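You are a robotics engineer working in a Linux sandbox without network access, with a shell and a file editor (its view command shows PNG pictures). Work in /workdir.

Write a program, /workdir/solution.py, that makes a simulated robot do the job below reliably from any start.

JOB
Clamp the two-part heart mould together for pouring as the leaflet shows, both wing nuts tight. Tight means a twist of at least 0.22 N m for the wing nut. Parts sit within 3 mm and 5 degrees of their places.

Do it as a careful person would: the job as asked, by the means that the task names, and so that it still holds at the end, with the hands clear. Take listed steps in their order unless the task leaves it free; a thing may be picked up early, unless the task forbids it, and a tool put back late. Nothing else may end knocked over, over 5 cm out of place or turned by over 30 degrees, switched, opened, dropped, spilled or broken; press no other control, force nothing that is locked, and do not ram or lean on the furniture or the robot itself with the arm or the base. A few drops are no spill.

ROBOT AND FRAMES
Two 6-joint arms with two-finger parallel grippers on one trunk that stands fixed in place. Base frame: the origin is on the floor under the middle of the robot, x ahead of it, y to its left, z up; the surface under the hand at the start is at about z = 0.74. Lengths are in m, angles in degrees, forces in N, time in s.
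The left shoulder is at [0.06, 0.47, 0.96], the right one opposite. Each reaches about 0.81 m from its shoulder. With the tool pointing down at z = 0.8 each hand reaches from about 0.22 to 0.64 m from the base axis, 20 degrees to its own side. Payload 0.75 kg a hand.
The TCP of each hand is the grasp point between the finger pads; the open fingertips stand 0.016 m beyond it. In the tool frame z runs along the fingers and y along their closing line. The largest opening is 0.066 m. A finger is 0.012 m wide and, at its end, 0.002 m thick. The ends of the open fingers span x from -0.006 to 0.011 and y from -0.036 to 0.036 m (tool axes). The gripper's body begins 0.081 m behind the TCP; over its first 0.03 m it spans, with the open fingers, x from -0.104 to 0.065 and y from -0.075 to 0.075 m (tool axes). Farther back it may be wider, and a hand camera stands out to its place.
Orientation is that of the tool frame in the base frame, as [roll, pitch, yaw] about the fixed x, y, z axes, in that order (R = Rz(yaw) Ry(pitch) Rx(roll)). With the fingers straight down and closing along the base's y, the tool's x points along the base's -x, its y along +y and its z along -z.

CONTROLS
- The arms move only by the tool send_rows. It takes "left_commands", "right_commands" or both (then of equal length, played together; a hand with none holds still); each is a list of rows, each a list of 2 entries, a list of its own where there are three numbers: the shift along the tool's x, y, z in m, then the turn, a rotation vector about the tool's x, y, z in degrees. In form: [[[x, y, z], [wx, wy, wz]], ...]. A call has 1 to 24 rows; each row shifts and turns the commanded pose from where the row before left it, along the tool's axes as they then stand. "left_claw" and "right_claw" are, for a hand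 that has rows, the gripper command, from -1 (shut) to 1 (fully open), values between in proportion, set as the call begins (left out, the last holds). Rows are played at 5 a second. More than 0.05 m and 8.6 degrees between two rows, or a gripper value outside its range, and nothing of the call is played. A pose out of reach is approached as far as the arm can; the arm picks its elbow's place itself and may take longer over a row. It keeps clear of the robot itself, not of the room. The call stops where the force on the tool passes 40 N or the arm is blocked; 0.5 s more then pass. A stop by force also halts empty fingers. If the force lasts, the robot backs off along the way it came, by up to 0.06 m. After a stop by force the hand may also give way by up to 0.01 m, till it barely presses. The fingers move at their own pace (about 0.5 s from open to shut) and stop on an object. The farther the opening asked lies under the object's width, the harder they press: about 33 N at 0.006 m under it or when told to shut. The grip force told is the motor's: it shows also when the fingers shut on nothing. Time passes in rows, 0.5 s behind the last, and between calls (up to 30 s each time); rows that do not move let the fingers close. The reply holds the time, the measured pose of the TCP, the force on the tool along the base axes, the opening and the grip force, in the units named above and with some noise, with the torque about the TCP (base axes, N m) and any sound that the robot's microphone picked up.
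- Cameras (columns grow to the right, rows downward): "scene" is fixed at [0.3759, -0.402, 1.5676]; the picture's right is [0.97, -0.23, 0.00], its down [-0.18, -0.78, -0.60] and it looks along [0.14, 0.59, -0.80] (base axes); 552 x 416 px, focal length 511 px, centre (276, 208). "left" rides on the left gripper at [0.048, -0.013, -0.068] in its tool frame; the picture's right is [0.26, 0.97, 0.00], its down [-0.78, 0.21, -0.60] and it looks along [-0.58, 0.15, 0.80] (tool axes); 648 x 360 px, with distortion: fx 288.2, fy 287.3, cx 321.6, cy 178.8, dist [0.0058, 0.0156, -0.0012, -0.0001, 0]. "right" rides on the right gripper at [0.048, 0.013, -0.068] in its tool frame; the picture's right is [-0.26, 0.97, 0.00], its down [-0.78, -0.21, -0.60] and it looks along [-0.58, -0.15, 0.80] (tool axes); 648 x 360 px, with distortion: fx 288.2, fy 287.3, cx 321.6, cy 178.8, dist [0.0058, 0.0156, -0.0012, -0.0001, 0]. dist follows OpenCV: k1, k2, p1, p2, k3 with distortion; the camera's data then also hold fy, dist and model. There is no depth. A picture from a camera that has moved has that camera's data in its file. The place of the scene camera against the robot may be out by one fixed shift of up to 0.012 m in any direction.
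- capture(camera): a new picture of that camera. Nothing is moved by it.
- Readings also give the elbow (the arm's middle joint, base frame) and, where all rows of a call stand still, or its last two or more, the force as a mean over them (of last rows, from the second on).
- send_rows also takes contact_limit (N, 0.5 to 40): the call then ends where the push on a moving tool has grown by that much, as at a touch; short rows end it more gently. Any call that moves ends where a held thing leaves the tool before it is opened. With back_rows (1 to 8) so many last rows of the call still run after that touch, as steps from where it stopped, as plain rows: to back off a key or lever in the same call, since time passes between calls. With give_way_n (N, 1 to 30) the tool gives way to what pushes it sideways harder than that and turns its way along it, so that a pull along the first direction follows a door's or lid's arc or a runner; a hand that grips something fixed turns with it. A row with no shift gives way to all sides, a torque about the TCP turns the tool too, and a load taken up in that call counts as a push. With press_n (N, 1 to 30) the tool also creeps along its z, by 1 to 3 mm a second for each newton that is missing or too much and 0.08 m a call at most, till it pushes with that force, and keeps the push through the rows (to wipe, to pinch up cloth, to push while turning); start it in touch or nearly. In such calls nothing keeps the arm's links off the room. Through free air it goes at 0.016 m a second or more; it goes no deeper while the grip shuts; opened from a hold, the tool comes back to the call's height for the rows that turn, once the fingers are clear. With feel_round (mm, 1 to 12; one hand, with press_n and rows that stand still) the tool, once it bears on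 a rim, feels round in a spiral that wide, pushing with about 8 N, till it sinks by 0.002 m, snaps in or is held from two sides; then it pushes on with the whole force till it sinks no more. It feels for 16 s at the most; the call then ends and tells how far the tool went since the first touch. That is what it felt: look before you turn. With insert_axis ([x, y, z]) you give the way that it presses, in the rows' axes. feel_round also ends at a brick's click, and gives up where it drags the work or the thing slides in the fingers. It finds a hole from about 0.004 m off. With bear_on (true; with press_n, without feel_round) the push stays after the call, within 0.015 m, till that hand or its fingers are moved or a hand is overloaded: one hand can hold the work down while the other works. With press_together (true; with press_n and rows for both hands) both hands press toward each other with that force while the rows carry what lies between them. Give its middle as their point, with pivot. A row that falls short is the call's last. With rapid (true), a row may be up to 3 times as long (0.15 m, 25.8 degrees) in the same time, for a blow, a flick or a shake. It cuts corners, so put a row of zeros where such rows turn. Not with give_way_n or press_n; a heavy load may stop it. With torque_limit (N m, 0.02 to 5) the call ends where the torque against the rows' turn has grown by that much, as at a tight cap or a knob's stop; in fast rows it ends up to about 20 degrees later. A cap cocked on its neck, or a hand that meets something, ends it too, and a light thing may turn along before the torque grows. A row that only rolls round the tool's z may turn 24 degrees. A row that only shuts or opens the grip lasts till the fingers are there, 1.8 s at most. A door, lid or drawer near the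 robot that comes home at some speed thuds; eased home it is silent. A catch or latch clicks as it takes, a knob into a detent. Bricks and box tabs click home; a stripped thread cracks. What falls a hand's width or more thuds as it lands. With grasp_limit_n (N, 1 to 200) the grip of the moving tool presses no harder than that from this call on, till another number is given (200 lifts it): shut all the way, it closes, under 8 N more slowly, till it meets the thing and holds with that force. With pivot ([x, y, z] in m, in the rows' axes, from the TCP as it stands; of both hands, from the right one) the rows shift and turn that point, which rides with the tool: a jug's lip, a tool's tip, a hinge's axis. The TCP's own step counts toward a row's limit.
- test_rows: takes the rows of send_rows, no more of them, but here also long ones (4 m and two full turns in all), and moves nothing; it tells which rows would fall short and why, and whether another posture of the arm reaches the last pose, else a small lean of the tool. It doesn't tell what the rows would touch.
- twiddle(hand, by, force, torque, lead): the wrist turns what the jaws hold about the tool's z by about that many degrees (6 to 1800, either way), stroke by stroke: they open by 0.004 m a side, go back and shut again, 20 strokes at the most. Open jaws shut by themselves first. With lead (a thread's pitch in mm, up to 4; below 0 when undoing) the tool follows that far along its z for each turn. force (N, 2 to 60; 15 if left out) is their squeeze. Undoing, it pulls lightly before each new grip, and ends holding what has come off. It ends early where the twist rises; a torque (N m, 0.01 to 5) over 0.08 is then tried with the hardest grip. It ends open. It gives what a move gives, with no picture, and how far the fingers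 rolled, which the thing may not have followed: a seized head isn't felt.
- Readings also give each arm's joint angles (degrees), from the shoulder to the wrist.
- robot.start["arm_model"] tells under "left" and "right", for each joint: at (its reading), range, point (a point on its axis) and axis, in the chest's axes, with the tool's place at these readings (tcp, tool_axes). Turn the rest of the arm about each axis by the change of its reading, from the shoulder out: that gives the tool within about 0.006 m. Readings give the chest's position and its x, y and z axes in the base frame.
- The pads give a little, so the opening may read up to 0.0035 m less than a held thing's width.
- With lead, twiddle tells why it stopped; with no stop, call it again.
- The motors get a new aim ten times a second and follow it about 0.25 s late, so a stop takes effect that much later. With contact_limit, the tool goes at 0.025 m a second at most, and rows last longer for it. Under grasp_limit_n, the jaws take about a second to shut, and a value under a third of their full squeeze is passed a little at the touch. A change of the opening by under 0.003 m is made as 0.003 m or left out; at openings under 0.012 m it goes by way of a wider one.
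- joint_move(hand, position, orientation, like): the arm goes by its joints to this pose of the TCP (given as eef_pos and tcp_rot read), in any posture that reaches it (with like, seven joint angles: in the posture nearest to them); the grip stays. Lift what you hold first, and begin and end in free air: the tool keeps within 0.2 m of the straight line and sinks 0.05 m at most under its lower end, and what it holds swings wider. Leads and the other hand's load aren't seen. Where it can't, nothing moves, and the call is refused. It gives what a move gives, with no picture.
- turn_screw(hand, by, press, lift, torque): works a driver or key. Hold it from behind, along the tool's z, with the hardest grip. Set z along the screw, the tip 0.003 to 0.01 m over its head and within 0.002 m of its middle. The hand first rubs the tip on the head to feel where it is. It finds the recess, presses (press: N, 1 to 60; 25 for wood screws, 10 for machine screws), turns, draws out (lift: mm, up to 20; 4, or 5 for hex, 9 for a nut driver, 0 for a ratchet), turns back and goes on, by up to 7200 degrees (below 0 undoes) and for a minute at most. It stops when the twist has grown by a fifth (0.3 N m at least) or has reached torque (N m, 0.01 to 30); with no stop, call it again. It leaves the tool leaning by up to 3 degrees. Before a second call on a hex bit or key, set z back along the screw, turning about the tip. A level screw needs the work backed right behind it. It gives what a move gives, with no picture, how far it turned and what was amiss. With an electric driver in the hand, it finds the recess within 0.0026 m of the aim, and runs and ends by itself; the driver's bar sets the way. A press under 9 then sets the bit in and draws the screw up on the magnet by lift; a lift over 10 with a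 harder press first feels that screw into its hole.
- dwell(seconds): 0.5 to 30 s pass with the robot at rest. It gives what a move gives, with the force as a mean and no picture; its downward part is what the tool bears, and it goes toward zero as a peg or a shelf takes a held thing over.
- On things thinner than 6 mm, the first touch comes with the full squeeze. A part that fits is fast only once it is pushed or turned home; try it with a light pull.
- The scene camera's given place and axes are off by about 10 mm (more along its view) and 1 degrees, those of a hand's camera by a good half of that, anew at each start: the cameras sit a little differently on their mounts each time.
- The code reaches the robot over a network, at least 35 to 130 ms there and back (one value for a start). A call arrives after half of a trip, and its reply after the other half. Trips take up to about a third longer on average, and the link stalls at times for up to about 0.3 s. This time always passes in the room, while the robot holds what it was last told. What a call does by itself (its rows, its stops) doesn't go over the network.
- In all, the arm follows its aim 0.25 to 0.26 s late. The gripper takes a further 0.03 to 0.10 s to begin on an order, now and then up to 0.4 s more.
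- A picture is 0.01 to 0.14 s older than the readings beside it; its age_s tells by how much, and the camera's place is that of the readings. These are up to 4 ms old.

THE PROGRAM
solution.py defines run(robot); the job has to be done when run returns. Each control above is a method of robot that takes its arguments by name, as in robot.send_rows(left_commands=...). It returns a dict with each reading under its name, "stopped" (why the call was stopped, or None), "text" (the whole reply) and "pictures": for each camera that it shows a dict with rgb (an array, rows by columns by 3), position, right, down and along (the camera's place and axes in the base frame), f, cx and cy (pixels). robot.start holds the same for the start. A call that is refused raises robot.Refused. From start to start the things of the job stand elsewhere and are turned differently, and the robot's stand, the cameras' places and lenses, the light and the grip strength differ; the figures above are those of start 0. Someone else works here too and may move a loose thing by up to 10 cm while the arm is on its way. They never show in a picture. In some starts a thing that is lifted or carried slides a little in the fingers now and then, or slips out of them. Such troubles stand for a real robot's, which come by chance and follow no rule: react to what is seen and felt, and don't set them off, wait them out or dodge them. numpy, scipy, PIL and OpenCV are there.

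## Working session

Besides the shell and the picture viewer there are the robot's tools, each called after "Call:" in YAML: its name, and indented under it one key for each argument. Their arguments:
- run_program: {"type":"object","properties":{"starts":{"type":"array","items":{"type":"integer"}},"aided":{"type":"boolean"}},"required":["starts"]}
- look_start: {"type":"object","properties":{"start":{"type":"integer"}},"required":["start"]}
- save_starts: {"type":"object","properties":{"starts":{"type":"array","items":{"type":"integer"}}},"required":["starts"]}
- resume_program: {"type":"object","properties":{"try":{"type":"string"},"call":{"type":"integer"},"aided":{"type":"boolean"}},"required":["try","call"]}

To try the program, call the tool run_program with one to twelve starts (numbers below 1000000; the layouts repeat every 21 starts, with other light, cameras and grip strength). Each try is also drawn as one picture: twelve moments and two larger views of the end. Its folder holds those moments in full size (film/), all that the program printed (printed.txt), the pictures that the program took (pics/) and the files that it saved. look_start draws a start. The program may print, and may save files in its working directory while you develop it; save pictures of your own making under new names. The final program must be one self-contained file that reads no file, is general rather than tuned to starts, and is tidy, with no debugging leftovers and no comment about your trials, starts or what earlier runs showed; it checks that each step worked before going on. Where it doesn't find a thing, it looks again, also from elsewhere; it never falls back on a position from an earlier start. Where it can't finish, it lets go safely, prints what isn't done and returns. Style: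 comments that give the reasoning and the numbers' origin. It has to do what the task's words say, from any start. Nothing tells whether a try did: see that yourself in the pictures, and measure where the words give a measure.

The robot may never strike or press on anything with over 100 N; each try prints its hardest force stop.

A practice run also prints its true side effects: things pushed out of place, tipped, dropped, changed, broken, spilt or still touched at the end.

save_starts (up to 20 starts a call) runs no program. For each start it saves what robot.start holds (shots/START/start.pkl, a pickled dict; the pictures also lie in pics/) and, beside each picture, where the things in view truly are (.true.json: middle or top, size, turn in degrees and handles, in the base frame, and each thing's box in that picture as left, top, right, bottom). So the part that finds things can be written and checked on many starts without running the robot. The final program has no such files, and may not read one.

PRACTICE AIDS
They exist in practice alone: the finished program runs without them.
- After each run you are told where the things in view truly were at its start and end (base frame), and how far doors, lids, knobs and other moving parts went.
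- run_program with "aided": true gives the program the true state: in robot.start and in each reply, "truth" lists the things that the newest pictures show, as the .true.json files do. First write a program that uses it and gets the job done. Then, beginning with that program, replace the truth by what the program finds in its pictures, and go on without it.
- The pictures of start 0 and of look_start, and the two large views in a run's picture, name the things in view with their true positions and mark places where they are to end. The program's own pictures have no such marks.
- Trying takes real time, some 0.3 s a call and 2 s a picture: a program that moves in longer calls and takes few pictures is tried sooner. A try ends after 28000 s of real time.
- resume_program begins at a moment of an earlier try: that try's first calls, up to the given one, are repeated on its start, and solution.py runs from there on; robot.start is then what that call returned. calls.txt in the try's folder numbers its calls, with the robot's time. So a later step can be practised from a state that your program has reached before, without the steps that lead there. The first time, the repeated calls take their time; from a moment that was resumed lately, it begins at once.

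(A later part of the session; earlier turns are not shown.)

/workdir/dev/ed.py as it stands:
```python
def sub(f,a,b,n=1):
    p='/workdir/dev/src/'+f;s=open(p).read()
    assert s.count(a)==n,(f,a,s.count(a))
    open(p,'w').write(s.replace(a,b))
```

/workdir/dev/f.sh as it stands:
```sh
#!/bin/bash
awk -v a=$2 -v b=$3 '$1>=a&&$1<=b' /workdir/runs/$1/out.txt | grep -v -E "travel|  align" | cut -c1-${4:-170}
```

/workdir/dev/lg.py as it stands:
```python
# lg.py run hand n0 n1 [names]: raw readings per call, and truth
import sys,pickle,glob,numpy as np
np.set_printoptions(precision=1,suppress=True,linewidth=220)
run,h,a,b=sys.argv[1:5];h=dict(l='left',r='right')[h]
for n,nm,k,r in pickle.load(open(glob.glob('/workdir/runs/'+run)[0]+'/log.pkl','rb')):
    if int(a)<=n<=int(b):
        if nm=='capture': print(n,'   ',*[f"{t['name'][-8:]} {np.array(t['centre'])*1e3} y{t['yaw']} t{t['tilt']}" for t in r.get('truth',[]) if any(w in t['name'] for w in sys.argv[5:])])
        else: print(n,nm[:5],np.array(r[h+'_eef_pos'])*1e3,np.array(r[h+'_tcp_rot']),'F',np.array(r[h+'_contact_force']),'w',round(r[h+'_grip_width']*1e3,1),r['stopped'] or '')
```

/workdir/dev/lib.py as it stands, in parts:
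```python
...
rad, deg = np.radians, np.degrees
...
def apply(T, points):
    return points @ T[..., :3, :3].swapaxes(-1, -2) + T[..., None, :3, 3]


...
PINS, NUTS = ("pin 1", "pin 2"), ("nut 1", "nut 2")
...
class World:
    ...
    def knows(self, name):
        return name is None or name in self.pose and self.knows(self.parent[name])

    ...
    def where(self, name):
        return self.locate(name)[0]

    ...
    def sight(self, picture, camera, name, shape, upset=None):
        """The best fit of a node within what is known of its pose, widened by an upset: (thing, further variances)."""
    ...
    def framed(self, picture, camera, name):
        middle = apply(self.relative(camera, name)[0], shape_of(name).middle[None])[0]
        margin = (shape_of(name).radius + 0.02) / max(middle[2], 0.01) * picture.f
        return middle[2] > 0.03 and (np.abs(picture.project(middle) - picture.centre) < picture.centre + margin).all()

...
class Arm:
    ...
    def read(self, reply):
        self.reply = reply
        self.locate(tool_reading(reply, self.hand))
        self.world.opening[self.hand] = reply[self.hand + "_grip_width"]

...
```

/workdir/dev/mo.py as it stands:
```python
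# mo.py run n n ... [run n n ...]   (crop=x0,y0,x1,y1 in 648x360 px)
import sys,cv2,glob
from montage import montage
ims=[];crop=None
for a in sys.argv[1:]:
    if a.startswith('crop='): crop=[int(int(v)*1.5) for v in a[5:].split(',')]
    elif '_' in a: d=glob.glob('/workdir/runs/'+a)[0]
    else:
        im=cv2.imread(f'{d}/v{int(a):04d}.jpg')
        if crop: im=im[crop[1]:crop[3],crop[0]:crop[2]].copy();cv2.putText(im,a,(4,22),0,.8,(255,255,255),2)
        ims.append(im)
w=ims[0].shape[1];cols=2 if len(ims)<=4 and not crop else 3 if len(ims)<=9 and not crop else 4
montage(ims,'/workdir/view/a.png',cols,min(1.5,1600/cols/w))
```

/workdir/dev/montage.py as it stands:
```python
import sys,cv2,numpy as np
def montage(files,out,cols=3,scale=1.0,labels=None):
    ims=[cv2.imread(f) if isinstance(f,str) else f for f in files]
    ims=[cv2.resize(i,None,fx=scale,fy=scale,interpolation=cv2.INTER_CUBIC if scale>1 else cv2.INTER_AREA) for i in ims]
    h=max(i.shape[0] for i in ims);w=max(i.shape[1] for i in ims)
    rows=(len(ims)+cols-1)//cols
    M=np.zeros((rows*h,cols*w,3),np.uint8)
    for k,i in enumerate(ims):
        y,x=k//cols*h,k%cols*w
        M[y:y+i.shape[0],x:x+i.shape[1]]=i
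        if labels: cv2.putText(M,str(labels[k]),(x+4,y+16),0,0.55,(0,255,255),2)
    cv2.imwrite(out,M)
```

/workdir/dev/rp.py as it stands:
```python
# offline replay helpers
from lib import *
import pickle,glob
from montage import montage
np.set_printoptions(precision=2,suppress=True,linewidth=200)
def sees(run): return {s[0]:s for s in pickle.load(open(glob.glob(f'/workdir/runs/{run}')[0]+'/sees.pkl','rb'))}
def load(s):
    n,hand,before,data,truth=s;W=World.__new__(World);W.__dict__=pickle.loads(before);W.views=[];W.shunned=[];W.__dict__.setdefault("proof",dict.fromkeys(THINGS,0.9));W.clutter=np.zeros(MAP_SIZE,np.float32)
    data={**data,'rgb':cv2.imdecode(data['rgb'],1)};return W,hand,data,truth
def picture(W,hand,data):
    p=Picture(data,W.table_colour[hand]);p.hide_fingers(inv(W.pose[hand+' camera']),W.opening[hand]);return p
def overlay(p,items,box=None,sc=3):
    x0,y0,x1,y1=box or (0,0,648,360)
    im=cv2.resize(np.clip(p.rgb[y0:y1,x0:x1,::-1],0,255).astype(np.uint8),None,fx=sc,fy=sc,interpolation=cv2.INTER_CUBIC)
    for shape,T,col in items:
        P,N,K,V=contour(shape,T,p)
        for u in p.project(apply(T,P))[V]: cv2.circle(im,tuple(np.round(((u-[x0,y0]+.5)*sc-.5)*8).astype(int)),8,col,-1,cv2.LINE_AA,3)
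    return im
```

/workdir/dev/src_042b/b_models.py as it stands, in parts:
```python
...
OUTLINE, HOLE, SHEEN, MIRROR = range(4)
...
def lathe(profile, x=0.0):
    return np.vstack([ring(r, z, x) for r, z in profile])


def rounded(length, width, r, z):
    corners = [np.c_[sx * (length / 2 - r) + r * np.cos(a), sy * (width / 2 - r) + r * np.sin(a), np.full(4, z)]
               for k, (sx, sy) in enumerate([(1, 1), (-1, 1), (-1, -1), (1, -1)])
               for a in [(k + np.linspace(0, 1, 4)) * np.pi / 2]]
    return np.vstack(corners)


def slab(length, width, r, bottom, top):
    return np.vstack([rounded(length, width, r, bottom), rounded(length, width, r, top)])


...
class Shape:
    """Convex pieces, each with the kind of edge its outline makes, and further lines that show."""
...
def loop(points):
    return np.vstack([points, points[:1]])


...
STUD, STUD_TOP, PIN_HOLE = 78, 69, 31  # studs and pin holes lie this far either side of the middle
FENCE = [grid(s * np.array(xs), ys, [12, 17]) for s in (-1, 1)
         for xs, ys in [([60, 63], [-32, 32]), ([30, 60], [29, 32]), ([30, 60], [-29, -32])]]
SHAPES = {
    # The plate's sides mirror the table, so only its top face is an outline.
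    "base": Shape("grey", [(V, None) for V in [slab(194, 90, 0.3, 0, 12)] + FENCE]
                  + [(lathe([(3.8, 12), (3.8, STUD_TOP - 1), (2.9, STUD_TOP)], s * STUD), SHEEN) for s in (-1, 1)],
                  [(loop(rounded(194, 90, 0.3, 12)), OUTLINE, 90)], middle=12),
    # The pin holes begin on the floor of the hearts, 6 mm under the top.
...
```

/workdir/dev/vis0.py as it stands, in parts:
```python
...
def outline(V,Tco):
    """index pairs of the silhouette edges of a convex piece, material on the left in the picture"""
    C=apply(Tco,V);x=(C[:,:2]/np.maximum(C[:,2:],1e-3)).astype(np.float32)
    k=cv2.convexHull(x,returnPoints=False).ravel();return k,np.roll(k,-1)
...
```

```bash
cd /workdir/dev; cat fin.py; cat > pins.py <<'E'
# true state of the pins in the pink half's frame, last seen
import glob,pickle,sys,numpy as np
for d in sorted(sum((glob.glob(f'/workdir/runs/{r}_start*') for r in sys.argv[1:]),[])):
    pink=None;last={}
    for n,nm,k,r in pickle.load(open(d+'/log.pkl','rb')):
        if nm!='capture': continue
        for t in r.get('truth',[]):
            if t['name']=='pink mould half': pink=t
        for t in r.get('truth',[]):
            if t['name']=='core pin' and pink:
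                y=np.radians(pink['yaw']%180);v=(np.array(t['centre'])-pink['centre'])*1e3;v=np.array([v[0]*np.cos(y)+v[1]*np.sin(y),-v[0]*np.sin(y)+v[1]*np.cos(y),v[2]])
                if abs(v[0])<60 and abs(v[1])<30 and v[2]<30: last[v[0]>0]=f"{n}:{v.round()}t{t['tilt']}"
    print(d.split('/')[-1],*last.values())
E
python3 pins.py 037 039 042; ./f.sh 042_start63 100 310 190 | grep -v -E "feel|advance"
```

```text
# fin.py run...: last true poses relative to the base (x,y,z mm, yaw, tilt), plus estimate bar-blue
import sys,glob,pickle,numpy as np
from lib import *
np.set_printoptions(precision=1,suppress=True,linewidth=200)
Z={'pink mould half':.762,'blue mould half':.781,'clamp bar':.794,'pouring funnel':.805}
for run in sys.argv[1:]:
  for d in sorted(glob.glob(f'/workdir/runs/{run}_start*'),key=lambda d:int(d.split('start')[1])):
    if not any(k in open(d+'/out.txt').read() for k in ('===== funnel','===== set the funnel')): continue
    S=pickle.load(open(d+'/sees.pkl','rb'));known={}
    for s in S:
        for t in s[4]: known[t['name']]=t
    b=known['clamp base'];a=np.radians(b['yaw']);R=np.array([[np.cos(a),np.sin(a),0],[-np.sin(a),np.cos(a),0],[0,0,1]])
    W=World.__new__(World);W.__dict__=pickle.loads(S[-1][2])
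    est=[(inv(W.where('base'))@W.where(n))[:2,3]*1e3 for n in ('pink','blue','bar')]
    print(d.split('/')[-1],*[f"{n[:4]}{R@(np.array(known[n]['centre'])-[*b['centre'][:2],z])*1e3}{known[n]['tilt']}" for n,z in Z.items()],'est',*est,'D',np.linalg.norm(est[1]-est[2]).round(1))
037_start126 450:[-30.   6.  16.]t24
037_start127 272:[-31.  -0.  10.]t0 302:[31. -0. 10.]t1
037_start128 944:[-31.   0.  10.]t0 944:[31. -0. 10.]t0
037_start129 859:[-32.   1.  10.]t0 859:[30.  0. 10.]t0
037_start131 811:[-31.   0.  10.]t1 811:[31.  0. 10.]t0
037_start133 301:[-31.   0.  10.]t1 305:[31.  1. 10.]t2
037_start136 419:[-31.   0.  10.]t0 419:[30. -0. 10.]t1
037_start138 922:[-31.   0.  10.]t0 922:[30.  1. 10.]t0
037_start140 284:[-32.   0.  10.]t5 284:[30.  1. 10.]t5
037_start142 1007:[-31.  -1.  10.]t0 1007:[31. -1. 10.]t0
037_start144 285:[-30.  -0.  10.]t0 567:[31. -1. 10.]t3
037_start145 454:[-35.   1.  13.]t92 973:[30. -1. 10.]t0
039_start151 593:[32. -1. 10.]t6 1086:[-31.  -0.  10.]t3
039_start153 229:[-32.   1.  10.]t4 278:[30. -0. 10.]t4
039_start155 754:[-30.   0.  10.]t0 754:[32. -1. 10.]t0
039_start156 306:[-32.  -0.  10.]t3 306:[30.  0. 10.]t3
039_start160 618:[-32.  -0.  10.]t3 618:[30. -0. 10.]t3
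039_start162 749:[-32.  -0.  10.]t0 749:[30.  0. 10.]t0
039_start164 568:[-31.   0.  10.]t0 346:[31. -0. 10.]t0
039_start166 783:[-32.  -1.  10.]t0 783:[31.  0. 10.]t0
039_start167 237:[-30.  -0.  10.]t2 237:[32.  0. 10.]t2
039_start168 311:[-31.   1.  10.]t3 492:[31.  1. 10.]t4
039_start175 271:[-31.   0.  10.]t2 271:[30.  1. 10.]t2
039_start179 796:[-31.   0.  10.]t1 796:[31.  1. 10.]t1
042_start63 1040:[-31.   1.   7.]t90 1040:[31.  1. 10.]t2
042_start64 304:[-31.  -1.  10.]t2 304:[31.  0. 10.]t2
042_start65 371:[-31.   0.  10.]t1 371:[31.  1. 10.]t1
042_start66 359:[-31.  -0.  10.]t4 359:[31. -1. 10.]t5
042_start68 249:[-31.  -1.  10.]t1 245:[31. -0. 10.]t3
042_start69 686:[-30.   0.  10.]t1 686:[31.  0. 10.]t1
042_start71 721:[-31.   0.  10.]t0 721:[30.  0. 10.]t0
042_start73 465:[-31.  -1.  10.]t0 465:[31. -0. 10.]t0
042_start74 428:[31.  0. 10.]t2 448:[-31.  -0.  10.]t2
042_start76 1015:[-32.   1.  10.]t6 1015:[30.  1. 10.]t6
042_start79 364:[-30.  -0.  10.]t0 337:[31.  0. 10.]t0
042_start83 308:[-31.  -1.  10.]t0 283:[31.  1. 10.]t0
 104   see l pink:0.69/78[ 4.3 -0.1 -0.2 -0.1  0.2] pin 1:0.77/80[ 4.9 -0.3 -0.   0.   0. ]
 107   see l pink!:0.10/14 pin 1:0.90/102[ 5.2 -0.3 -0.1  0.   0.1]
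 112 width 0.0046
 117   see l pink!:0.25/27 pin 1^:0.99/24[ 5.3 -0.5 -0.3  0.   0.9]
 117 destination [0.49 0.1  0.76] True
 120   see l pink:0.58/133[ 4.4 -0.4 -0.1 -0.2  0.2] pin 1^:0.98/22[ 4.1 -1.3  0.5  0.  -0.4]
 123   see l pink:0.53/108[ 4.4 -0.4 -0.2 -0.2  0.2] pin 1^:0.70/24[ 4.  -1.1  0.   0.  -0.3]
 133   upset pin 1
 133   see l pink:0.56/101[ 4.4 -0.4 -0.2 -0.2  0.2] pin 1^:0.81/30[ 3.6 -1.  -1.1  0.  -0.4]
 133 left 10.9 proud 10.1
 138   upset pin 1
 138   see l pink!:0.39/112 pin 1^:0.68/43[ 6.1 -1.  -1.   0.   2.5]
 148   see l pink!:0.44/105 pin 1^:0.62/27[ 5.2 -1.7 -1.9  0.  -2.8]
 148 left 9.5 proud 9.4
 153   see l pink:0.57/113[ 4.5 -0.4 -0.2 -0.2  0.2] pin 1^:0.56/36[ 5.7 -1.2 -1.2  0.  -2.2]
 166   see l pink!:0.41/106 pin 1^:0.66/25[ 5.9 -1.6 -2.1  0.  -1.5]
 166 left 9.4 proud 9.1
 171   upset pin 1
 171   see l pink:0.59/112[ 4.5 -0.4 -0.2 -0.2  0.2] pin 1^:0.71/50[ 6.8 -1.1 -3.6  0.   0.6]
 181   see l pink:0.61/106[ 4.7 -0.7 -0.1 -0.1  0.4] pin 1^:0.65/35[ 6.1 -0.9 -6.1  0.  -2.7]
 181 left 6.7 proud 5.1
 183 TROUBLE pin 1 does not go in
 185 destination [0.49 0.1  0.76] True
 188   see l pink:0.67/130[ 4.6 -0.8  0.1 -0.1  0.3] pin 1!^:0.32/51
 191   upset pin 1
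 191   see l pink:0.62/113[ 4.6 -0.8  0.1 -0.1  0.2] pin 1^:0.59/73[ 8.1 -0.5 -7.8  0.  -3.3]
 200   see l pink:0.84/92[ 4.6 -0.9  0.1 -0.2  0.2] pin 1^:0.47/45[  8.7  -1.5  -8.5   0.  -10.3]
 200 left 2.7 proud 2.4
 206   see l pink:0.88/131[ 4.6 -0.9  0.2 -0.2  0.2] pin 1:0.52/60[ 17.2  -6.7  -0.8   0.  -70.8]
 206 placed? pin 1 True [ 0.11 -0.09 -0.01  0.06  0.27 -0.  ]
 206 ===== set the second pin t=176.3 real=267
 206 route pin 2 right 8.4 False [ 1. -0. 40.] 20.0
 210   see r pin 2:0.88/56[ 3.7 -2.3 -0.   0.   0.5]
 213   see r pin 2:0.88/76[ 3.7 -2.3  0.   0.   0.5]
 221 width 0.0047
 226   see r pin 2^:0.93/61[ 3.6 -2.2  0.   0.   0.6]
 226 destination [0.33 0.09 0.74] False
 229   see r pink!:0.62/21 pin 2^:0.98/59[ 4.6 -0.9 -0.   0.   0.2]
 239   see r pink!:0.85/16 pin 2:0.93/89[ 4.2 -0.7 -0.   0.   0. ]
 239 route pin 2 left 0.0 False [-3. -0. 40.] 0.0
 243   see l pin 2:0.88/80[ 4.  -0.8  0.   0.   0. ]
 246   see l pin 2:0.93/103[ 4.  -0.8  0.   0.   0. ]
 252 width 0.0047
 257   see l pin 2^:0.95/29[ 4.6 -1.5  0.1  0.   2.1]
 257 destination [0.49 0.16 0.76] True
 260   see l pink:0.96/94[ 4.7 -0.8  0.3 -0.1  0.1] pin 2^:0.84/27[ 4.9 -1.2  0.3  0.  -1.7]
 263   upset pin 2
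 263   see l pink:0.94/85[ 4.7 -0.8  0.3 -0.1  0.2] pin 2^:0.85/41[ 4.3 -1.4 -2.6  0.   6.8]
 280   see l pink:0.71/70[ 4.5 -1.7  0.4 -0.   0.1]
 280 left -0.1 proud -1.4
 286   see l pink:0.91/108[ 4.5 -1.7  0.4 -0.   0.1] pin 2:0.73/62[ 5.  -1.5  0.5  0.   0.3]
 286 placed? pin 2 True [ 0.11 -0.06  0.05  0.07  0.32 -0.  ]
 286 ===== lay the blue half on t=248.0 real=366
 286 route blue left 0.1 False [ 5.  0. 23.] 5.0
 289   see l pink:0.54/126[ 4.5 -1.7  0.4 -0.   0.1]
 293   see l pink!:0.59/15 blue:0.97/156[ 5.4 -1.   0.2  0.2  0.1]
 296   see l blue:0.97/160[ 5.4 -1.   0.2  0.2  0.1]
 301 width 0.0536
 305   see l blue^:0.95/146[ 5.2 -1.2  0.4  0.   0.3]
 305 destination [0.49 0.13 0.77] True
 309   see l blue^:0.94/146[ 4.8 -1.4  1.3 -0.1  0.2]
```

```bash
cd /workdir/dev; python3 mo.py crop=200,60,450,330 042_start63 117 120 123 133 138 153 171 191 200 206 260 286; ./f.sh 042_start63 120 134 190; python3 lg.py 042_start63 l 117 206 pin "mould half" | grep -v joint | grep -v dwell | cut -c1-250
```

```text
 120   see l pink:0.58/133[ 4.4 -0.4 -0.1 -0.2  0.2] pin 1^:0.98/22[ 4.1 -1.3  0.5  0.  -0.4]
 121   advance [(1.0, 0.3, -0.5)]
 123   see l pink:0.53/108[ 4.4 -0.4 -0.2 -0.2  0.2] pin 1^:0.70/24[ 4.  -1.1  0.   0.  -0.3]
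 124   advance [(0.8, 0.3, 0.7)]
 128   advance [(1.7, -1.9, 14.6)]
 129   feel [-0.41  0.37] [-0.18 -0.73 11.02] 1.6
 130   feel [ 0.07 -0.77] [-0.03 -1.22 10.93] 1.6
 133   upset pin 1
 133   see l pink:0.56/101[ 4.4 -0.4 -0.2 -0.2  0.2] pin 1^:0.81/30[ 3.6 -1.  -1.1  0.  -0.4]
 133 left 10.9 proud 10.1
117     uld half [487. 134. 762.] y93.0 t0 core pin [326.  91. 797.] y-79.0 t0 core pin [ 542. -138.  765.] y-107.0 t0 uld half [559. 323. 749.] y8.0 t0
120     uld half [487. 134. 762.] y93.0 t0 core pin [489. 103. 807.] y135.0 t1 core pin [ 542. -138.  765.] y-107.0 t0 uld half [559. 323. 749.] y8.0 t0
123     uld half [487. 134. 762.] y93.0 t0 core pin [490. 102. 791.] y135.0 t1 core pin [ 542. -138.  765.] y-107.0 t0 uld half [559. 323. 749.] y8.0 t0
133     uld half [487. 134. 762.] y93.0 t0 core pin [490. 100. 783.] y135.0 t3 core pin [ 542. -138.  765.] y-107.0 t0 uld half [559. 323. 749.] y8.0 t0
138     uld half [487. 134. 762.] y93.0 t0 core pin [490. 102. 792.] y135.0 t0 core pin [ 542. -138.  765.] y-107.0 t0 uld half [559. 323. 749.] y8.0 t0
148     uld half [487. 134. 762.] y93.0 t0 core pin [488. 102. 783.] y135.0 t3 core pin [ 542. -138.  765.] y-107.0 t0 uld half [559. 323. 749.] y8.0 t0
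153     uld half [487. 134. 762.] y93.0 t0 core pin [488. 101. 794.] y135.0 t3 core pin [ 542. -138.  765.] y-107.0 t0 uld half [559. 323. 749.] y8.0 t0
166     uld half [487. 134. 762.] y93.0 t0 core pin [487. 102. 783.] y136.0 t2 core pin [ 542. -138.  765.] y-107.0 t0 uld half [559. 323. 749.] y8.0 t0
171     uld half [487. 134. 762.] y93.0 t0 core pin [488. 102. 792.] y135.0 t2 core pin [ 542. -138.  765.] y-107.0 t0 uld half [559. 323. 749.] y8.0 t0
181     uld half [487. 134. 762.] y93.0 t0 core pin [487. 102. 783.] y136.0 t5 core pin [ 542. -138.  765.] y-107.0 t0 uld half [559. 323. 749.] y8.0 t0
188     uld half [487. 134. 762.] y93.0 t0 core pin [487. 102. 813.] y136.0 t7 core pin [ 542. -138.  765.] y-107.0 t0 uld half [559. 323. 749.] y8.0 t0
191     uld half [487. 134. 762.] y93.0 t0 core pin [487. 102. 797.] y136.0 t7 core pin [ 542. -138.  765.] y-107.0 t0 uld half [559. 323. 749.] y8.0 t0
200     uld half [487. 134. 762.] y93.0 t0 core pin [485. 101. 783.] y136.0 t11 core pin [ 542. -138.  765.] y-107.0 t0 uld half [559. 323. 749.] y8.0 t0
201 send_ [479.4 106.2 797.3] [177.5 -11.9 -12.9] F [-1.5  1.4  3. ] w 23.6 
206     uld half [487. 134. 762.] y93.0 t0 core pin [476. 109. 773.] y-139.0 t71 core pin [ 542. -138.  765.] y-107.0 t0 uld half [559. 323. 749.] y8.0 t0
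```

View /workdir/view/a.png

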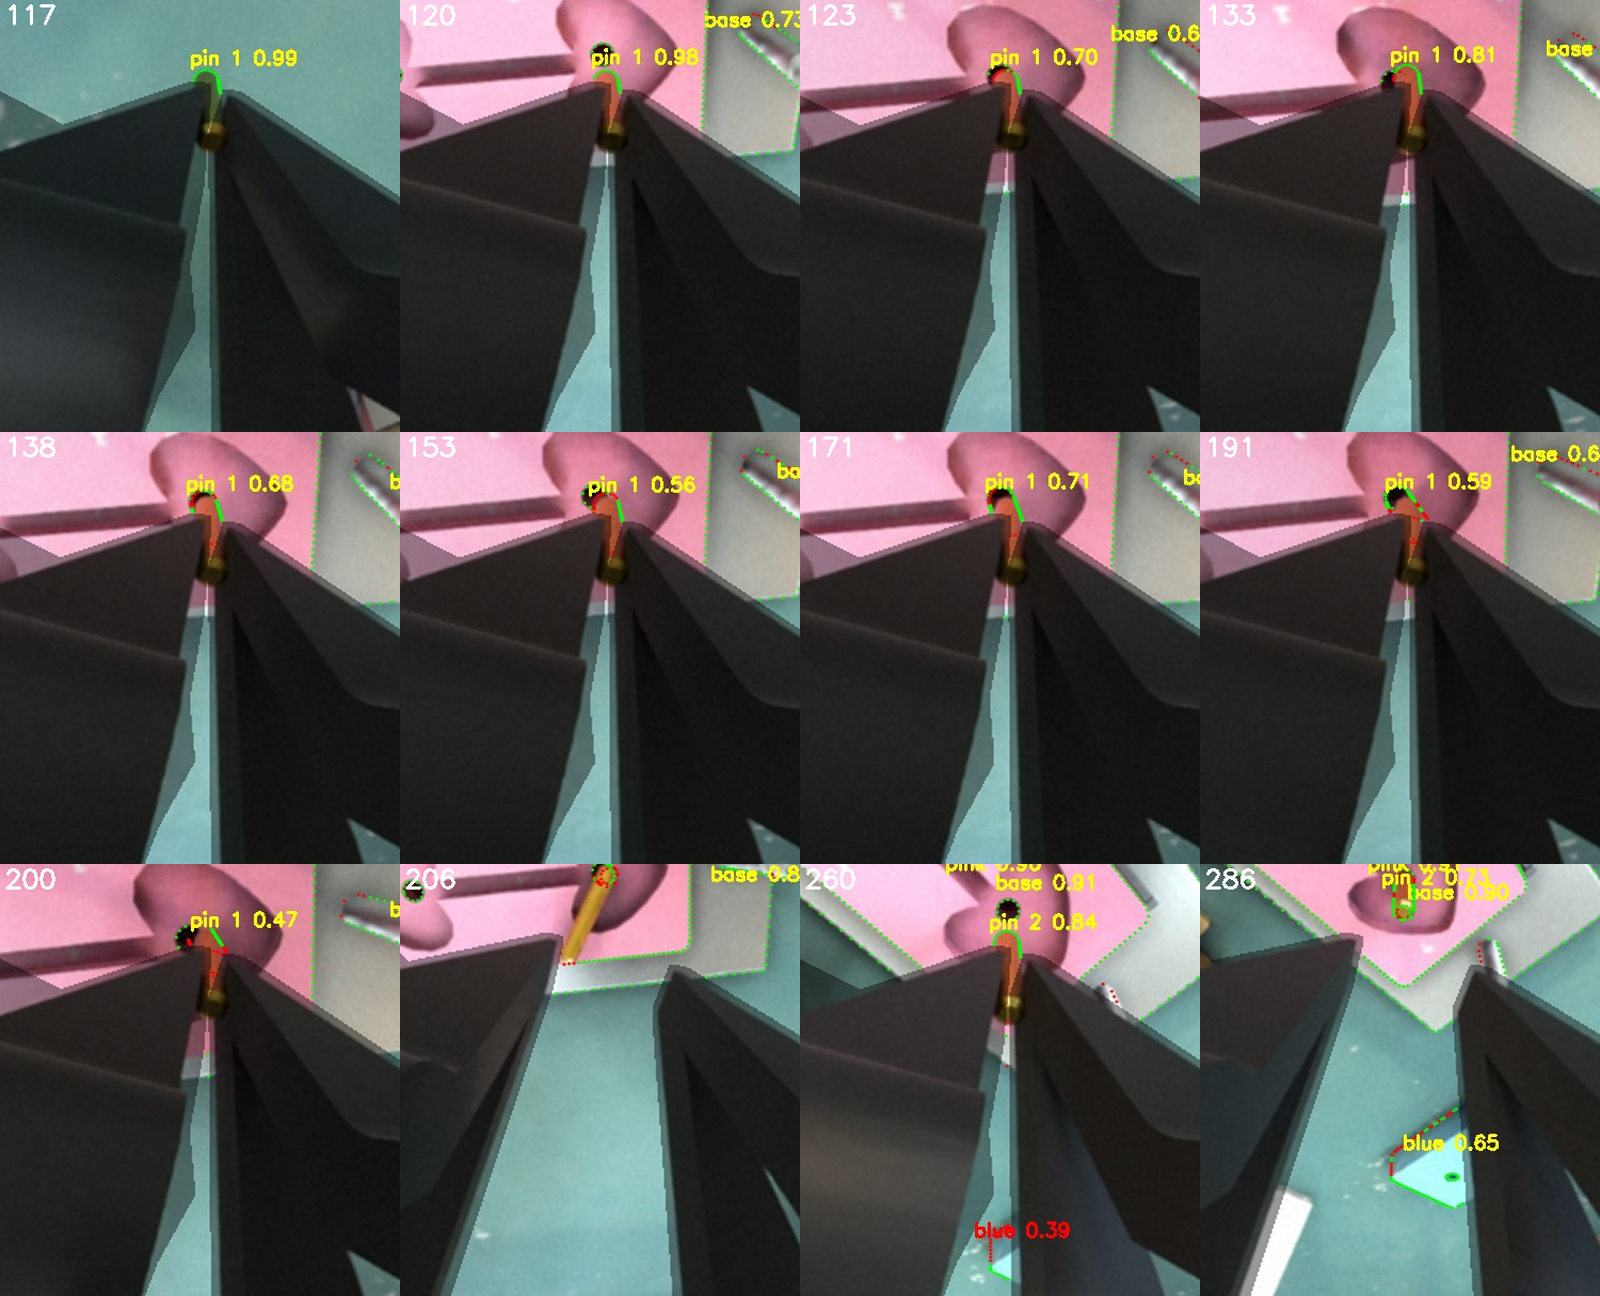

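```bash
cd /workdir/dev; python3 - <<'E'
from ed import sub
sub('b_models.py','''    "base": Shape("grey", [(V, None) for V in [slab(194, 90, 0.3, 0, 12)] + FENCE]
                  + [(lathe([(3.8, 12), (3.8, STUD_TOP - 1), (2.9, STUD_TOP)], s * STUD), SHEEN) for s in (-1, 1)],
                  [(loop(rounded(194, 90, 0.3, 12)), OUTLINE, 90)], middle=12),''','''    "base": Shape("grey", [(V, None) for V in [slab(194, 90, 0.3, 0, 12)] + FENCE + STUDS],
                  [(loop(rounded(194, 90, 0.3, 12)), OUTLINE, 90)], middle=12),''')
sub('b_models.py','''SHAPES = {
    # The plate's sides mirror the table, so only its top face is an outline.''','''STUDS = [lathe([(3.8, 12), (3.8, STUD_TOP - 1), (2.9, STUD_TOP)], s * STUD) for s in (-1, 1)]
SHAPES = {
    # The studs and the plate's sides mirror what is round them, so only its top face is an outline.''')
E
./mk.py tr=8 n=1300
cat > t12.py <<'E'
# support of pins believed to sit in the pink half, against the truth
from rp import *
import sys
rows=[]
for d in sorted(sum((glob.glob(f'/workdir/runs/{r}_start*') for r in sys.argv[1:]),[])):
    run=d.split('/')[-1];S=sees(run)
    for n in sorted(S):
        W,h,data,truth=load(S[n])
        if W.parent.get('blue')=='pink' or not W.knows('pink'): continue
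        p=None
        for pin in PINS:
            if W.parent.get(pin)!='pink': continue
            T=W.where(pin);c=apply(T,SHAPES['pin'].middle[None])[0];C=[t for t in truth if t['name']=='core pin' and np.linalg.norm(c-t['centre'])<.035]
            if not C: continue
            t=min(C,key=lambda t:np.linalg.norm(c-t['centre']));ok=min(t['tilt'],180-t['tilt'])<10 and abs(t['centre'][2]-.772)<.002
            p=p or picture(W,h,data)
            if not W.framed(p,h+' camera',pin): continue
            s=W.sight(p,h+' camera',pin,SHAPES['pin']);e=W.where(h+' camera')[:3,3]-c
            if s.count>12: rows.append((run,n,pin,ok,s.support,s.count,s.in_view,deg(np.arccos(e[2]/np.linalg.norm(e))),np.linalg.norm(e),t['tilt']))
pickle.dump(rows,open(f't12_{sys.argv[1]}.pkl','wb'))
E
export OMP_NUM_THREADS=1; (python3 t12.py 036 037 & python3 t12.py 039 042; wait); python3 - <<'E'
import pickle,numpy as np
R=pickle.load(open('t12_036.pkl','rb'))+pickle.load(open('t12_039.pkl','rb'))
for r in R:
    if not r[3]: print(r[0],r[1],r[2],np.round(r[4:],2))
G=np.array([r[4:] for r in R if r[3]])
for a,b in [(0,8),(8,15),(15,25),(25,35),(35,60)]:
    g=G[(G[:,3]>=a)&(G[:,3]<b)&(G[:,2]>.5)&(G[:,5]<3)];print(a,b,len(g),np.percentile(g[:,0],[0,5,15,50,85]).round(2))
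E
```

```text
037_start126 308 pin 1 [ 0.31 53.    0.7  10.94  0.17 24.  ]
037_start126 313 pin 1 [ 0.41 52.    0.69 18.48  0.17 24.  ]
037_start145 253 pin 1 [ 0.54 60.    0.71 30.12  0.16 74.  ]
037_start145 311 pin 1 [ 0.28 43.    0.69 19.35  0.21 75.  ]
037_start145 319 pin 1 [ 0.22 27.    0.73 32.54  0.36 75.  ]
037_start145 322 pin 1 [ 0.19 33.    0.72 30.31  0.35 75.  ]
037_start145 359 pin 1 [ 0.43 60.    0.72  7.66  0.18 75.  ]
042_start63 206 pin 1 [ 0.49 60.    0.71  6.61  0.16 71.  ]
042_start63 289 pin 1 [ 0.8  59.    0.72  3.65  0.18 69.  ]
0 8 27 [0.58 0.64 0.7  0.79 0.86]
8 15 21 [0.53 0.58 0.64 0.78 0.86]
15 25 42 [0.64 0.71 0.74 0.81 0.86]
25 35 58 [0.63 0.69 0.74 0.81 0.86]
35 60 72 [0.11 0.55 0.78 0.86 0.9 ]
```

```bash
cd /workdir/dev; cat > t13.py <<'E'
# pin insertions: true tip offset from the hole at each look, est. errors
import glob,re,pickle,numpy as np,sys
np.set_printoptions(precision=1,suppress=True,linewidth=220)
for run in sys.argv[1:]:
    d=glob.glob('/workdir/runs/'+run)[0];L=open(d+'/out.txt').read().split('\n');cur=None
    log={n:r for n,nm,k,r in pickle.load(open(d+'/log.pkl','rb')) if nm=='capture'}
    print('##',run);on=False;last=None;pink=None;up=''
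    for l in L:
        w=l.split()
        if len(w)<3: continue
        if w[1]=='route': cur=w[2];on=False;rt=' '.join(w[2:])
        if w[1]=='destination':
            on=cur=='pin' and w[-1]=='True'
            if on: print('  ',rt)
        if w[1]=='advance': last=re.findall(r'\(([^()]*)\)',l)[-1:] 
        if w[1]=='upset' and w[2]=='pin': up='U'
        if w[1]=='see':
            for t in log[int(w[0])]['truth']:
                if t['name']=='pink mould half': pink=t
            if on:
                y=np.radians(pink['yaw']);c=np.array(pink['centre']);H=[c+s*.031*np.array([np.cos(y),np.sin(y),0])+[0,0,.01] for s in(-1,1)]
                P=[(np.array(t['centre'])-h,t) for t in log[int(w[0])]['truth'] if t['name']=='core pin' for h in H if t['centre'][2]>.7735 and np.linalg.norm((np.array(t['centre'])-h)[:2])<.02]
                m=re.search(r'pin \d!?\^?:\S+( +[-\d.]+\]?){0,5}',l.replace('[ ','['));pk=re.search(r'pink!?:[\d./]+',l)
                print(w[0],*[f"{(v*1e3).round(1)} t{t['tilt']}" for v,t in P],last,up,m and m.group(0),pk and pk.group(0))
            up=''
        if w[1] in('left','placed?') and on: print('     ',l[:40])
        if w[1]=='placed?': on=False
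E
python3 t13.py 037_start145 037_start142 042_start83 042_start69 039_start164 039_start168
```

```text
## 037_start145
   pin 1 right 1.7 False [ 1. -0. 40.] 20.0
113 [ 1.3  0.4 33. ] t1 ['0.4, 0.3, -0.6'] U pin 1^:0.82/66[-0.1 -3.5 -2.3  0.   5.5] pink:0.79/106
116 [ 0.3  1.4 21. ] t7 ['-0.6, 0.8, -0.4']  pin 1^:0.76/67[-0.3 -3.4 -1.9  0.  -6.7] pink:0.65/100
127 [ 0.3 -0.6 10. ] t9 ['0.5, -0.0, 11.9']  pin 1^:0.84/52[-1.  -2.9 -1.9  0.  -8.6] pink:0.68/93
       127 left 7.9 proud 7.8
132 [ 0.3  0.4 22. ] t9 ['-0.0, 0.1, 0.4'] U pin 1^:0.86/69[0.3 -3.4 -4.3  0.  -7.2] pink:0.69/100
141 [ 0.3  0.4 10. ] t11 ['0.1, 0.3, 9.6']  pin 1^:0.92/48[-0.8  -3.6  -4.1   0.  -10.7] pink:0.53/93
       141 left 5.9 proud 5.6
146 [ 1.3  0.4 24. ] t11 ['0.8, -0.2, -0.0']  pin 1^:0.84/71[-0.5  -3.5  -4.4   0.  -10.4] pink!:0.32/99
158 [-0.7 -0.6 10. ] t12 ['0.2, -0.2, 9.1']  pin 1^:0.91/48[-0.5  -3.6  -4.4   0.  -11.3] pink:0.67/94
       158 left 5.5 proud 5.2
163 [ 1.3  1.4 25. ] t12 ['-0.3, 0.5, 0.2']  pin 1^:0.72/71[-1.   -3.7  -5.1   0.  -11.3] pink:0.74/101
173 [-0.7 -0.6 11. ] t11 ['1.1, 0.1, 9.1']  pin 1^:0.90/49[-0.4  -3.2  -5.4   0.  -10. pink:0.67/94
       173 left 5.5 proud 5.1
   pin 1 right 1.7 False [ 1. -0. 40.] 20.0
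180 [ 1.3  1.4 41. ] t12 ['1.1, 0.1, 9.1']  pin 1^:0.84/72[-1.   -3.7  -4.5   0.  -11.6] pink!:0.38/108
183 [ 1.3  0.4 25. ] t12 ['0.1, 0.3, 0.0']  pin 1^:0.78/71[-0.9  -2.9  -5.1   0.  -11.7] pink!:0.32/101
196 [ 0.3  0.4 10. ] t13 ['0.1, 0.2, 8.8']  pin 1^:0.88/48[-0.9  -3.5  -4.7   0.  -12.3] pink!:0.30/93
       196 left 4.8 proud 4.9
201 [ 1.3  0.4 25. ] t13 ['0.2, -0.3, 0.1']  pin 1^:0.72/71[-0.9  -3.4  -5.    0.  -12.1] pink!:0.34/101
212 [ 0.3  0.4 10. ] t13 ['-0.0, 0.1, 8.7']  pin 1^:0.90/48[-0.6  -3.4  -4.6   0.  -12.5] pink!:0.25/94
       212 left 5.1 proud 5.0
217 [ 1.3  0.4 25. ] t13 ['0.2, 0.9, 0.2']  pin 1^:0.69/70[-1.   -2.9  -5.3   0.  -12.6] pink:0.73/100
231 [ 0.3  0.4 10. ] t14 ['-0.0, 0.1, 8.6']  pin 1^:0.89/47[-0.6  -3.3  -4.7   0.  -13.5] pink!:0.30/94
       231 left 5.1 proud 4.8
236 [ 0.3  1.4 25. ] t14 ['-0.8, 0.4, 0.6'] U pin 1^:0.84/78[ 0.1  -3.7  -4.7   0.  -11.8] pink:0.61/100
247 [ 0.3  0.4 10. ] t12 ['-0.1, 0.1, 9.0']  pin 1^:0.91/49[-1.  -3.7 -5.3  0.  -9.7] pink:0.70/92
       247 left 5.4 proud 4.2
253 ['-0.1, 0.1, 9.0']  pin 1:0.55/59[10.8  -1.7  -0.4   0.  -73.9] pink:0.67/110
       253 placed? pin 1 True [-0.07 -0.18 -0.
   pin 2 right 1.0 False [-0. -0. 40.] 15.0
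272 [-1.3  2.6 34. ] t1 ['0.4, 0.0, 0.9']  pin 2^:0.87/60[1.2 -3.4  0.6  0.  -0.7] pink:0.96/107
275 [ 0.7 -0.4 19. ] t1 ['0.7, 0.2, 0.1']  pin 2^:0.89/61[1.3 -3.1  0.5  0.  -0.9] pink:0.96/96
284 ['1.2, 0.3, 3.3']  pin 2^:0.74/24[1.9 -3.4  0.3  0.  -1.9] pink:0.97/85
       284 left -0.2 proud -0.3
290 ['1.2, 0.3, 3.3']  pin 2:0.84/62[0.9 -3.4  0.7  0.   0.2] pink:0.89/114
       290 placed? pin 2 True [ 0.12 -0.17  0.
## 037_start142
   pin 1 right 0.4 False [-1. -0. 40.] 10.0
123 [-2.8  2.2 36. ] t1 ['1.0, 1.6, 0.6']  pin 1^:0.84/41[-3.2 -5.  -0.   0.  -0.6] pink:0.84/87
126 [-0.8  1.2 20. ] t1 ['-0.5, 1.3, 0.0']  pin 1^:0.79/42[-3.8 -5.1 -0.4  0.  -0.8] pink:0.83/79
136 ['0.8, 1.0, 3.5']  None pink:0.84/70
       136 left -0.0 proud -0.4
142 ['0.8, 1.0, 3.5']  pin 1:0.63/59[-4.5 -5.6  0.5  0.   0.1] pink:0.71/98
       142 placed? pin 1 True [-0.09 -0.09  0.
   pin 2 right 0.0 False [-3. -0. 40.] 0.0
161 [ 3.8  4.8 45. ] t2 ['0.0, 0.2, 0.2']  pin 2^:0.73/29[-5.2 -4.   0.3  0.  -0.1] pink!:0.03/87
165 [-0.2 -0.2 18. ] t1 ['0.5, -0.1, 0.1'] U pin 2^:0.88/40[-4.1 -3.9 -2.1  0.   3.2] pink!:0.27/73
179 [ 2.8 14.8 11. ] t3 ['2.6, -1.5, 12.4']  pin 2^:0.57/26[-4.4 -3.8 -2.   0.  -2.4] pink:0.47/76
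       179 left 9.1 proud 9.2
184 [ 0.8 16.8 19. ] t2 ['-0.2, 0.3, -0.2']  pin 2^:0.63/38[-4.3 -3.8 -1.6  0.  -1.6] pink!:0.43/78
191 [ 0.8 16.8 16. ] t2 ['0.2, 0.5, 17.9']  pin 2^:0.69/36[-4.2 -3.7 -1.8  0.  -1.6] pink:0.48/78
       191 left 14.7 proud 14.5
196 [ 1.8 16.8 21. ] t1 ['0.2, -0.2, -0.3']  pin 2^:0.51/36[-4.6 -3.8 -2.4  0.  -0.6] pink:0.50/80
210 [ 3.8 15.8 11. ] t2 ['2.0, -1.0, 11.8']  pin 2^:0.78/22[-4.3 -4.1 -3.2  0.  -1.4] pink:0.51/76
       210 left 8.6 proud 8.2
215 ['2.3, 3.1, 2.7']  pin 2^:0.64/38[-4.6 -3.2 -2.6  0.   0.3] pink!:0.29/82
230 [ 4.8 15.8 11. ] t2 ['0.8, -0.5, 11.1']  pin 2^:0.75/21[-4.8 -3.8 -3.7  0.  -1.3] pink!:0.37/75
       230 left 8.0 proud 7.7
   pin 2 right 0.0 False [-3. -0. 40.] 0.0
237 [ 0.8  0.8 37. ] t2 ['0.8, -0.5, 11.1']  pin 2^:0.56/38[-3.4 -4.6 -3.   0.  -1.5] pink!:0.44/113
240 [ 1.8 -0.2 21. ] t1 ['-0.7, 0.7, 0.3'] U pin 2^:0.86/31[-3.9 -5.1 -1.3  0.   5. pink!:0.42/104
254 [ 3.8 -1.2 11. ] t4 ['0.6, 0.1, 12.8']  pin 2^:0.78/19[-3.9 -4.8 -2.8  0.  -3.6] pink:0.62/73
       254 left 9.4 proud 8.5
259 [-0.2 -0.2 21. ] t4 ['0.3, 0.4, 0.2']  pin 2^:0.64/34[-2.8 -4.9 -3.6  0.  -3.6] pink:0.78/102
269 [-1.2 -0.2 11. ] t4 ['-0.2, 0.0, 11.0']  pin 2^:0.82/18[-2.5 -5.1 -4.1  0.  -3.2] pink:0.79/97
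       269 left 7.6 proud 7.0
274 [-0.2 -0.2 23. ] t4 ['0.5, 0.2, -0.0']  pin 2^:0.59/33[-3.1 -4.6 -4.4  0.  -3.3] pink:0.82/103
288 [-0.2 -0.2 11. ] t4 ['0.2, 0.1, 10.1']  pin 2^:0.85/17[-3.2 -5.2 -4.8  0.  -2.8] pink:0.79/99
       288 left 6.6 proud 6.2
293 [-0.2 -0.2 23. ] t4 ['0.5, 0.1, 0.7'] U pin 2^:0.71/45[-3.4 -5.4 -5.2  0.  -2.9] pink:0.82/101
303 [-0.2 -0.2 11. ] t5 ['0.1, 0.1, 8.9']  pin 2^:0.94/15[-2.9 -5.3 -6.5  0.  -3.8] pink:0.80/99
       303 left 5.5 proud 4.3
   pin 2 right 0.0 False [-3. -0. 40.] 0.0
340 [ 0.8  0.8 35. ] t1 ['0.3, 0.4, -0.3']  pin 2^:0.88/29[-5.  -4.8 -0.3  0.  -0.1] pink:0.88/129
343 [-0.2 -0.2 19. ] t1 ['0.6, -0.2, -0.5']  pin 2^:0.84/29[-4.7 -4.  -0.1  0.  -0.4] pink:0.89/123
357 ['0.5, 0.4, 2.8']  None pink:0.75/88
       357 left -0.7 proud -0.7
363 ['0.5, 0.4, 2.8']  pin 2:0.78/58[-4.5 -4.7  0.2  0.   0.1] pink:0.89/142
       363 placed? pin 2 True [ 0.04 -0.07 -0.
## 042_start83
   pin 1 right 1.8 False [ 1. -0. 40.] 20.0
131 [-1.5  1.8 36. ] t0 ['1.1, 0.6, 0.6']  pin 1^:0.93/49[4.5 -2.1 -0.2  0.   0.6] pink:0.92/92
134 [ 0.5 -0.2 18. ] t1 ['0.5, -0.0, -0.6']  pin 1^:0.82/49[4.2 -3.   0.8  0.  -0.6] pink:0.87/87
147 [0.5 0.8 8. ] t2 ['1.0, 2.1, 14.0']  pin 1^:0.77/34[4.1 -2.3  0.8  0.  -1.8] pink:0.90/76
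       147 left 9.9 proud 8.6
152 [-0.5 -0.2 18. ] t2 ['0.9, 0.4, -0.3']  pin 1^:0.70/49[4.6 -2.2 -0.2  0.  -1.7] pink:0.88/83
160 ['0.8, 1.0, 3.7']  pin 1!^:0.83/12 pink:0.87/72
       160 left 0.2 proud 0.1
166 ['0.8, 1.0, 3.7']  pin 1:0.83/60[4.7 -2.1  0.4  0.   0.2] pink:0.96/135
       166 placed? pin 1 True [ 0.06  0.05  0.
   pin 2 right 6.4 False [ 3. -0. 40.] 30.0
185 [-1.5  2.2 36. ] t2 ['0.5, -0.7, -0.0']  pin 2^:0.90/58[4.5 -2.7  0.5  0.  -1.6] pink:0.95/88
188 [-1.5  1.2 18. ] t2 ['-0.6, 1.1, -0.2']  pin 2^:0.92/58[4.7 -2.9  0.8  0.  -1.6] pink:0.97/93
198 ['1.0, 1.2, 3.7']  pin 2^:0.88/19[4.3 -2.6  0.4  0.  -1.6] pink:0.90/76
       198 left 0.2 proud -0.1
204 ['1.0, 1.2, 3.7']  pin 2:0.92/64[4.6 -3.6  0.5  0.   0.3] pink:0.97/102
       204 placed? pin 2 True [ 0.03  0.1   0.
## 042_start69
   pin 1 right 0.9 False [-0. -0. 40.] 15.0
99 [-0.9  1.6 33. ] t1 ['1.4, 0.6, 0.8']  pin 1^:0.78/55[-4.2 -0.7  0.8  0.  -0.7] pink:0.83/110
102 [ 1.1  0.6 19. ] t1 ['0.4, 0.9, 0.3']  pin 1^:0.74/55[-4.7  0.   1.4  0.  -0.7] pink:0.86/100
114 ['0.8, 0.9, 3.5']  pin 1!^:0.76/16 pink:0.72/82
       114 left -0.0 proud 0.1
120 ['0.8, 0.9, 3.5']  pin 1:0.73/62[-5.3 -0.1  0.6  0.   0.3] pink:0.88/137
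       120 placed? pin 1 True [ 0.08 -0.02  0.
   pin 2 right 1.7 False [ 1. -0. 40.] 20.0
145 [ 0.9  1.4 34. ] t0 ['-0.7, -1.1, -0.0']  pin 2^:0.93/57[-4.5  0.1  0.4  0.   0.3] pink:0.91/101
148 [ 0.9  0.4 20. ] t0 ['0.4, 0.5, 0.2']  pin 2^:0.90/57[-4.6  0.4  0.3  0.   0.4] pink:0.92/93
158 [-0.1  0.4  8. ] t0 ['0.5, 1.1, 12.8']  pin 2^:0.92/43[-4.5 -0.2  0.6  0.   0.4] pink:0.77/84
       158 left 8.4 proud 8.0
163 [-0.1  0.4 19. ] t1 ['0.1, 1.0, 0.0']  pin 2^:0.91/58[-4.6  0.6  0.5  0.  -0.7] pink:0.87/93
172 ['1.3, 1.6, 2.9']  pin 2^:0.80/19[-4.   0.5 -0.   0.  -0.2] pink:0.77/82
       172 left -0.6 proud -0.7
178 ['1.3, 1.6, 2.9']  pin 2:0.86/63[-5.2 -0.   0.7  0.   0.1] pink:0.86/113
       178 placed? pin 2 True [ 0.03 -0.02  0.
## 039_start164
   pin 1 right 6.2 False [ 4. -0. 39.] 35.0
84 [-0.1 -0.4 36. ] t4 ['0.2, 0.1, -0.1']  pin 1^:0.92/82[6.   0.2 -0.7  0.  -3.6] pink:0.93/108
87 [ 1.9  0.6 21. ] t4 ['1.4, 0.9, 1.2']  pin 1^:0.77/82[6.1 -0.3  0.   0.  -3.6] pink:0.91/100
103 [-0.1  1.6  9. ] t4 ['0.6, 1.7, 12.3']  pin 1^:0.55/55[6.1 -0.5 -0.3  0.  -3.2] pink:0.92/88
       103 left 8.4 proud 8.1
108 [ 0.9 -0.4 21. ] t4 ['0.1, 0.5, 0.1']  pin 1^:0.89/82[5.7  0.  -0.8  0.  -3.6] pink:0.89/99
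123 ['1.7, 1.3, 2.3']  pin 1!^:0.38/21 pink:0.88/80
       123 left -1.2 proud -1.1
129 ['1.7, 1.3, 2.3']  pin 1:0.76/69[5.8 -1.6  0.8  0.   0.1] pink:0.93/145
       129 placed? pin 1 True [ 0.02 -0.13  0.
   pin 2 right 7.5 False [ 4. -0. 39.] 35.0
149 [-0.9  2.4 35. ] t1 ['-0.4, -0.4, -0.1']  pin 2^:0.98/81[6.4 -1.4  0.6  0.  -0.8] pink:0.94/75
152 [ 0.1  0.4 18. ] t1 ['-0.7, 1.0, 0.4']  pin 2^:0.94/81[6.4 -1.7  1.2  0.  -0.9] pink:0.93/87
165 ['0.7, 0.7, 3.7']  pin 1!:0.14/101 pink:0.86/79
       165 left 0.2 proud 0.1
171 ['0.7, 0.7, 3.7']  pin 2:0.88/67[6.  -2.2  0.8  0.   0.2] pink:0.94/106
       171 placed? pin 2 True [-0.09 -0.14  0.
## 039_start168
   pin 1 left 0.3 False [ 4. 0. 39.] 5.0
119 [-2.6  3.  22. ] t2 ['-0.1, 0.3, -0.3']  pin 1^:0.59/32[4.4 -1.7 -0.4  0.   0.7] pink:0.87/61
121 [-2.6  3.  22. ] t2 []  pin 1^:0.68/32[4.4 -1.7 -0.   0.   0.4] pink:0.89/62
133 ['1.0, -0.7, 3.8']  pin 1!^:0.42/11 pink:0.91/55
       133 left 0.3 proud 0.1
139 ['1.0, -0.7, 3.8']  pin 1:0.72/67[4.3 -1.3  0.   0.   0.4] pink:0.85/89
       139 placed? pin 1 True [-0.09  0.04 -0.
   pin 2 left 0.0 False [-3. -0. 40.] 0.0
191 [-0.4 -2.  35. ] t0 ['0.5, -0.2, 0.3']  pin 2^:0.81/37[4.3 -1.1  0.5  0.   0.1] pink:0.91/66
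194 [ 0.6  0.  18. ] t0 ['0.6, 0.7, -0.4'] U pin 2^:0.80/50[4.3 -2.4 -1.9  0.   2.3] pink:0.65/56
204 [-2.4  0.  11. ] t3 ['-0.3, -0.3, 12.1'] U pin 2^:0.64/45[4.9 -2.1  0.4  0.  -1.8] pink:0.99/49
       204 left 8.5 proud 11.1
209 [-1.4 -1.  20. ] t2 ['0.5, -0.7, 0.6']  pin 2^:0.63/43[5.  -2.2  1.3  0.  -1.8] pink:0.56/54
220 ['1.1, -0.0, 4.5']  pin 2!^:0.62/15 pink:0.59/43
       220 left 1.0 proud 0.9
226 ['1.1, -0.0, 4.5']  pin 2:0.79/66[3.7 -1.2  0.3  0.   0.4] pink!:0.33/88
       226 placed? pin 2 True [ 0.05  0.11  0.
```

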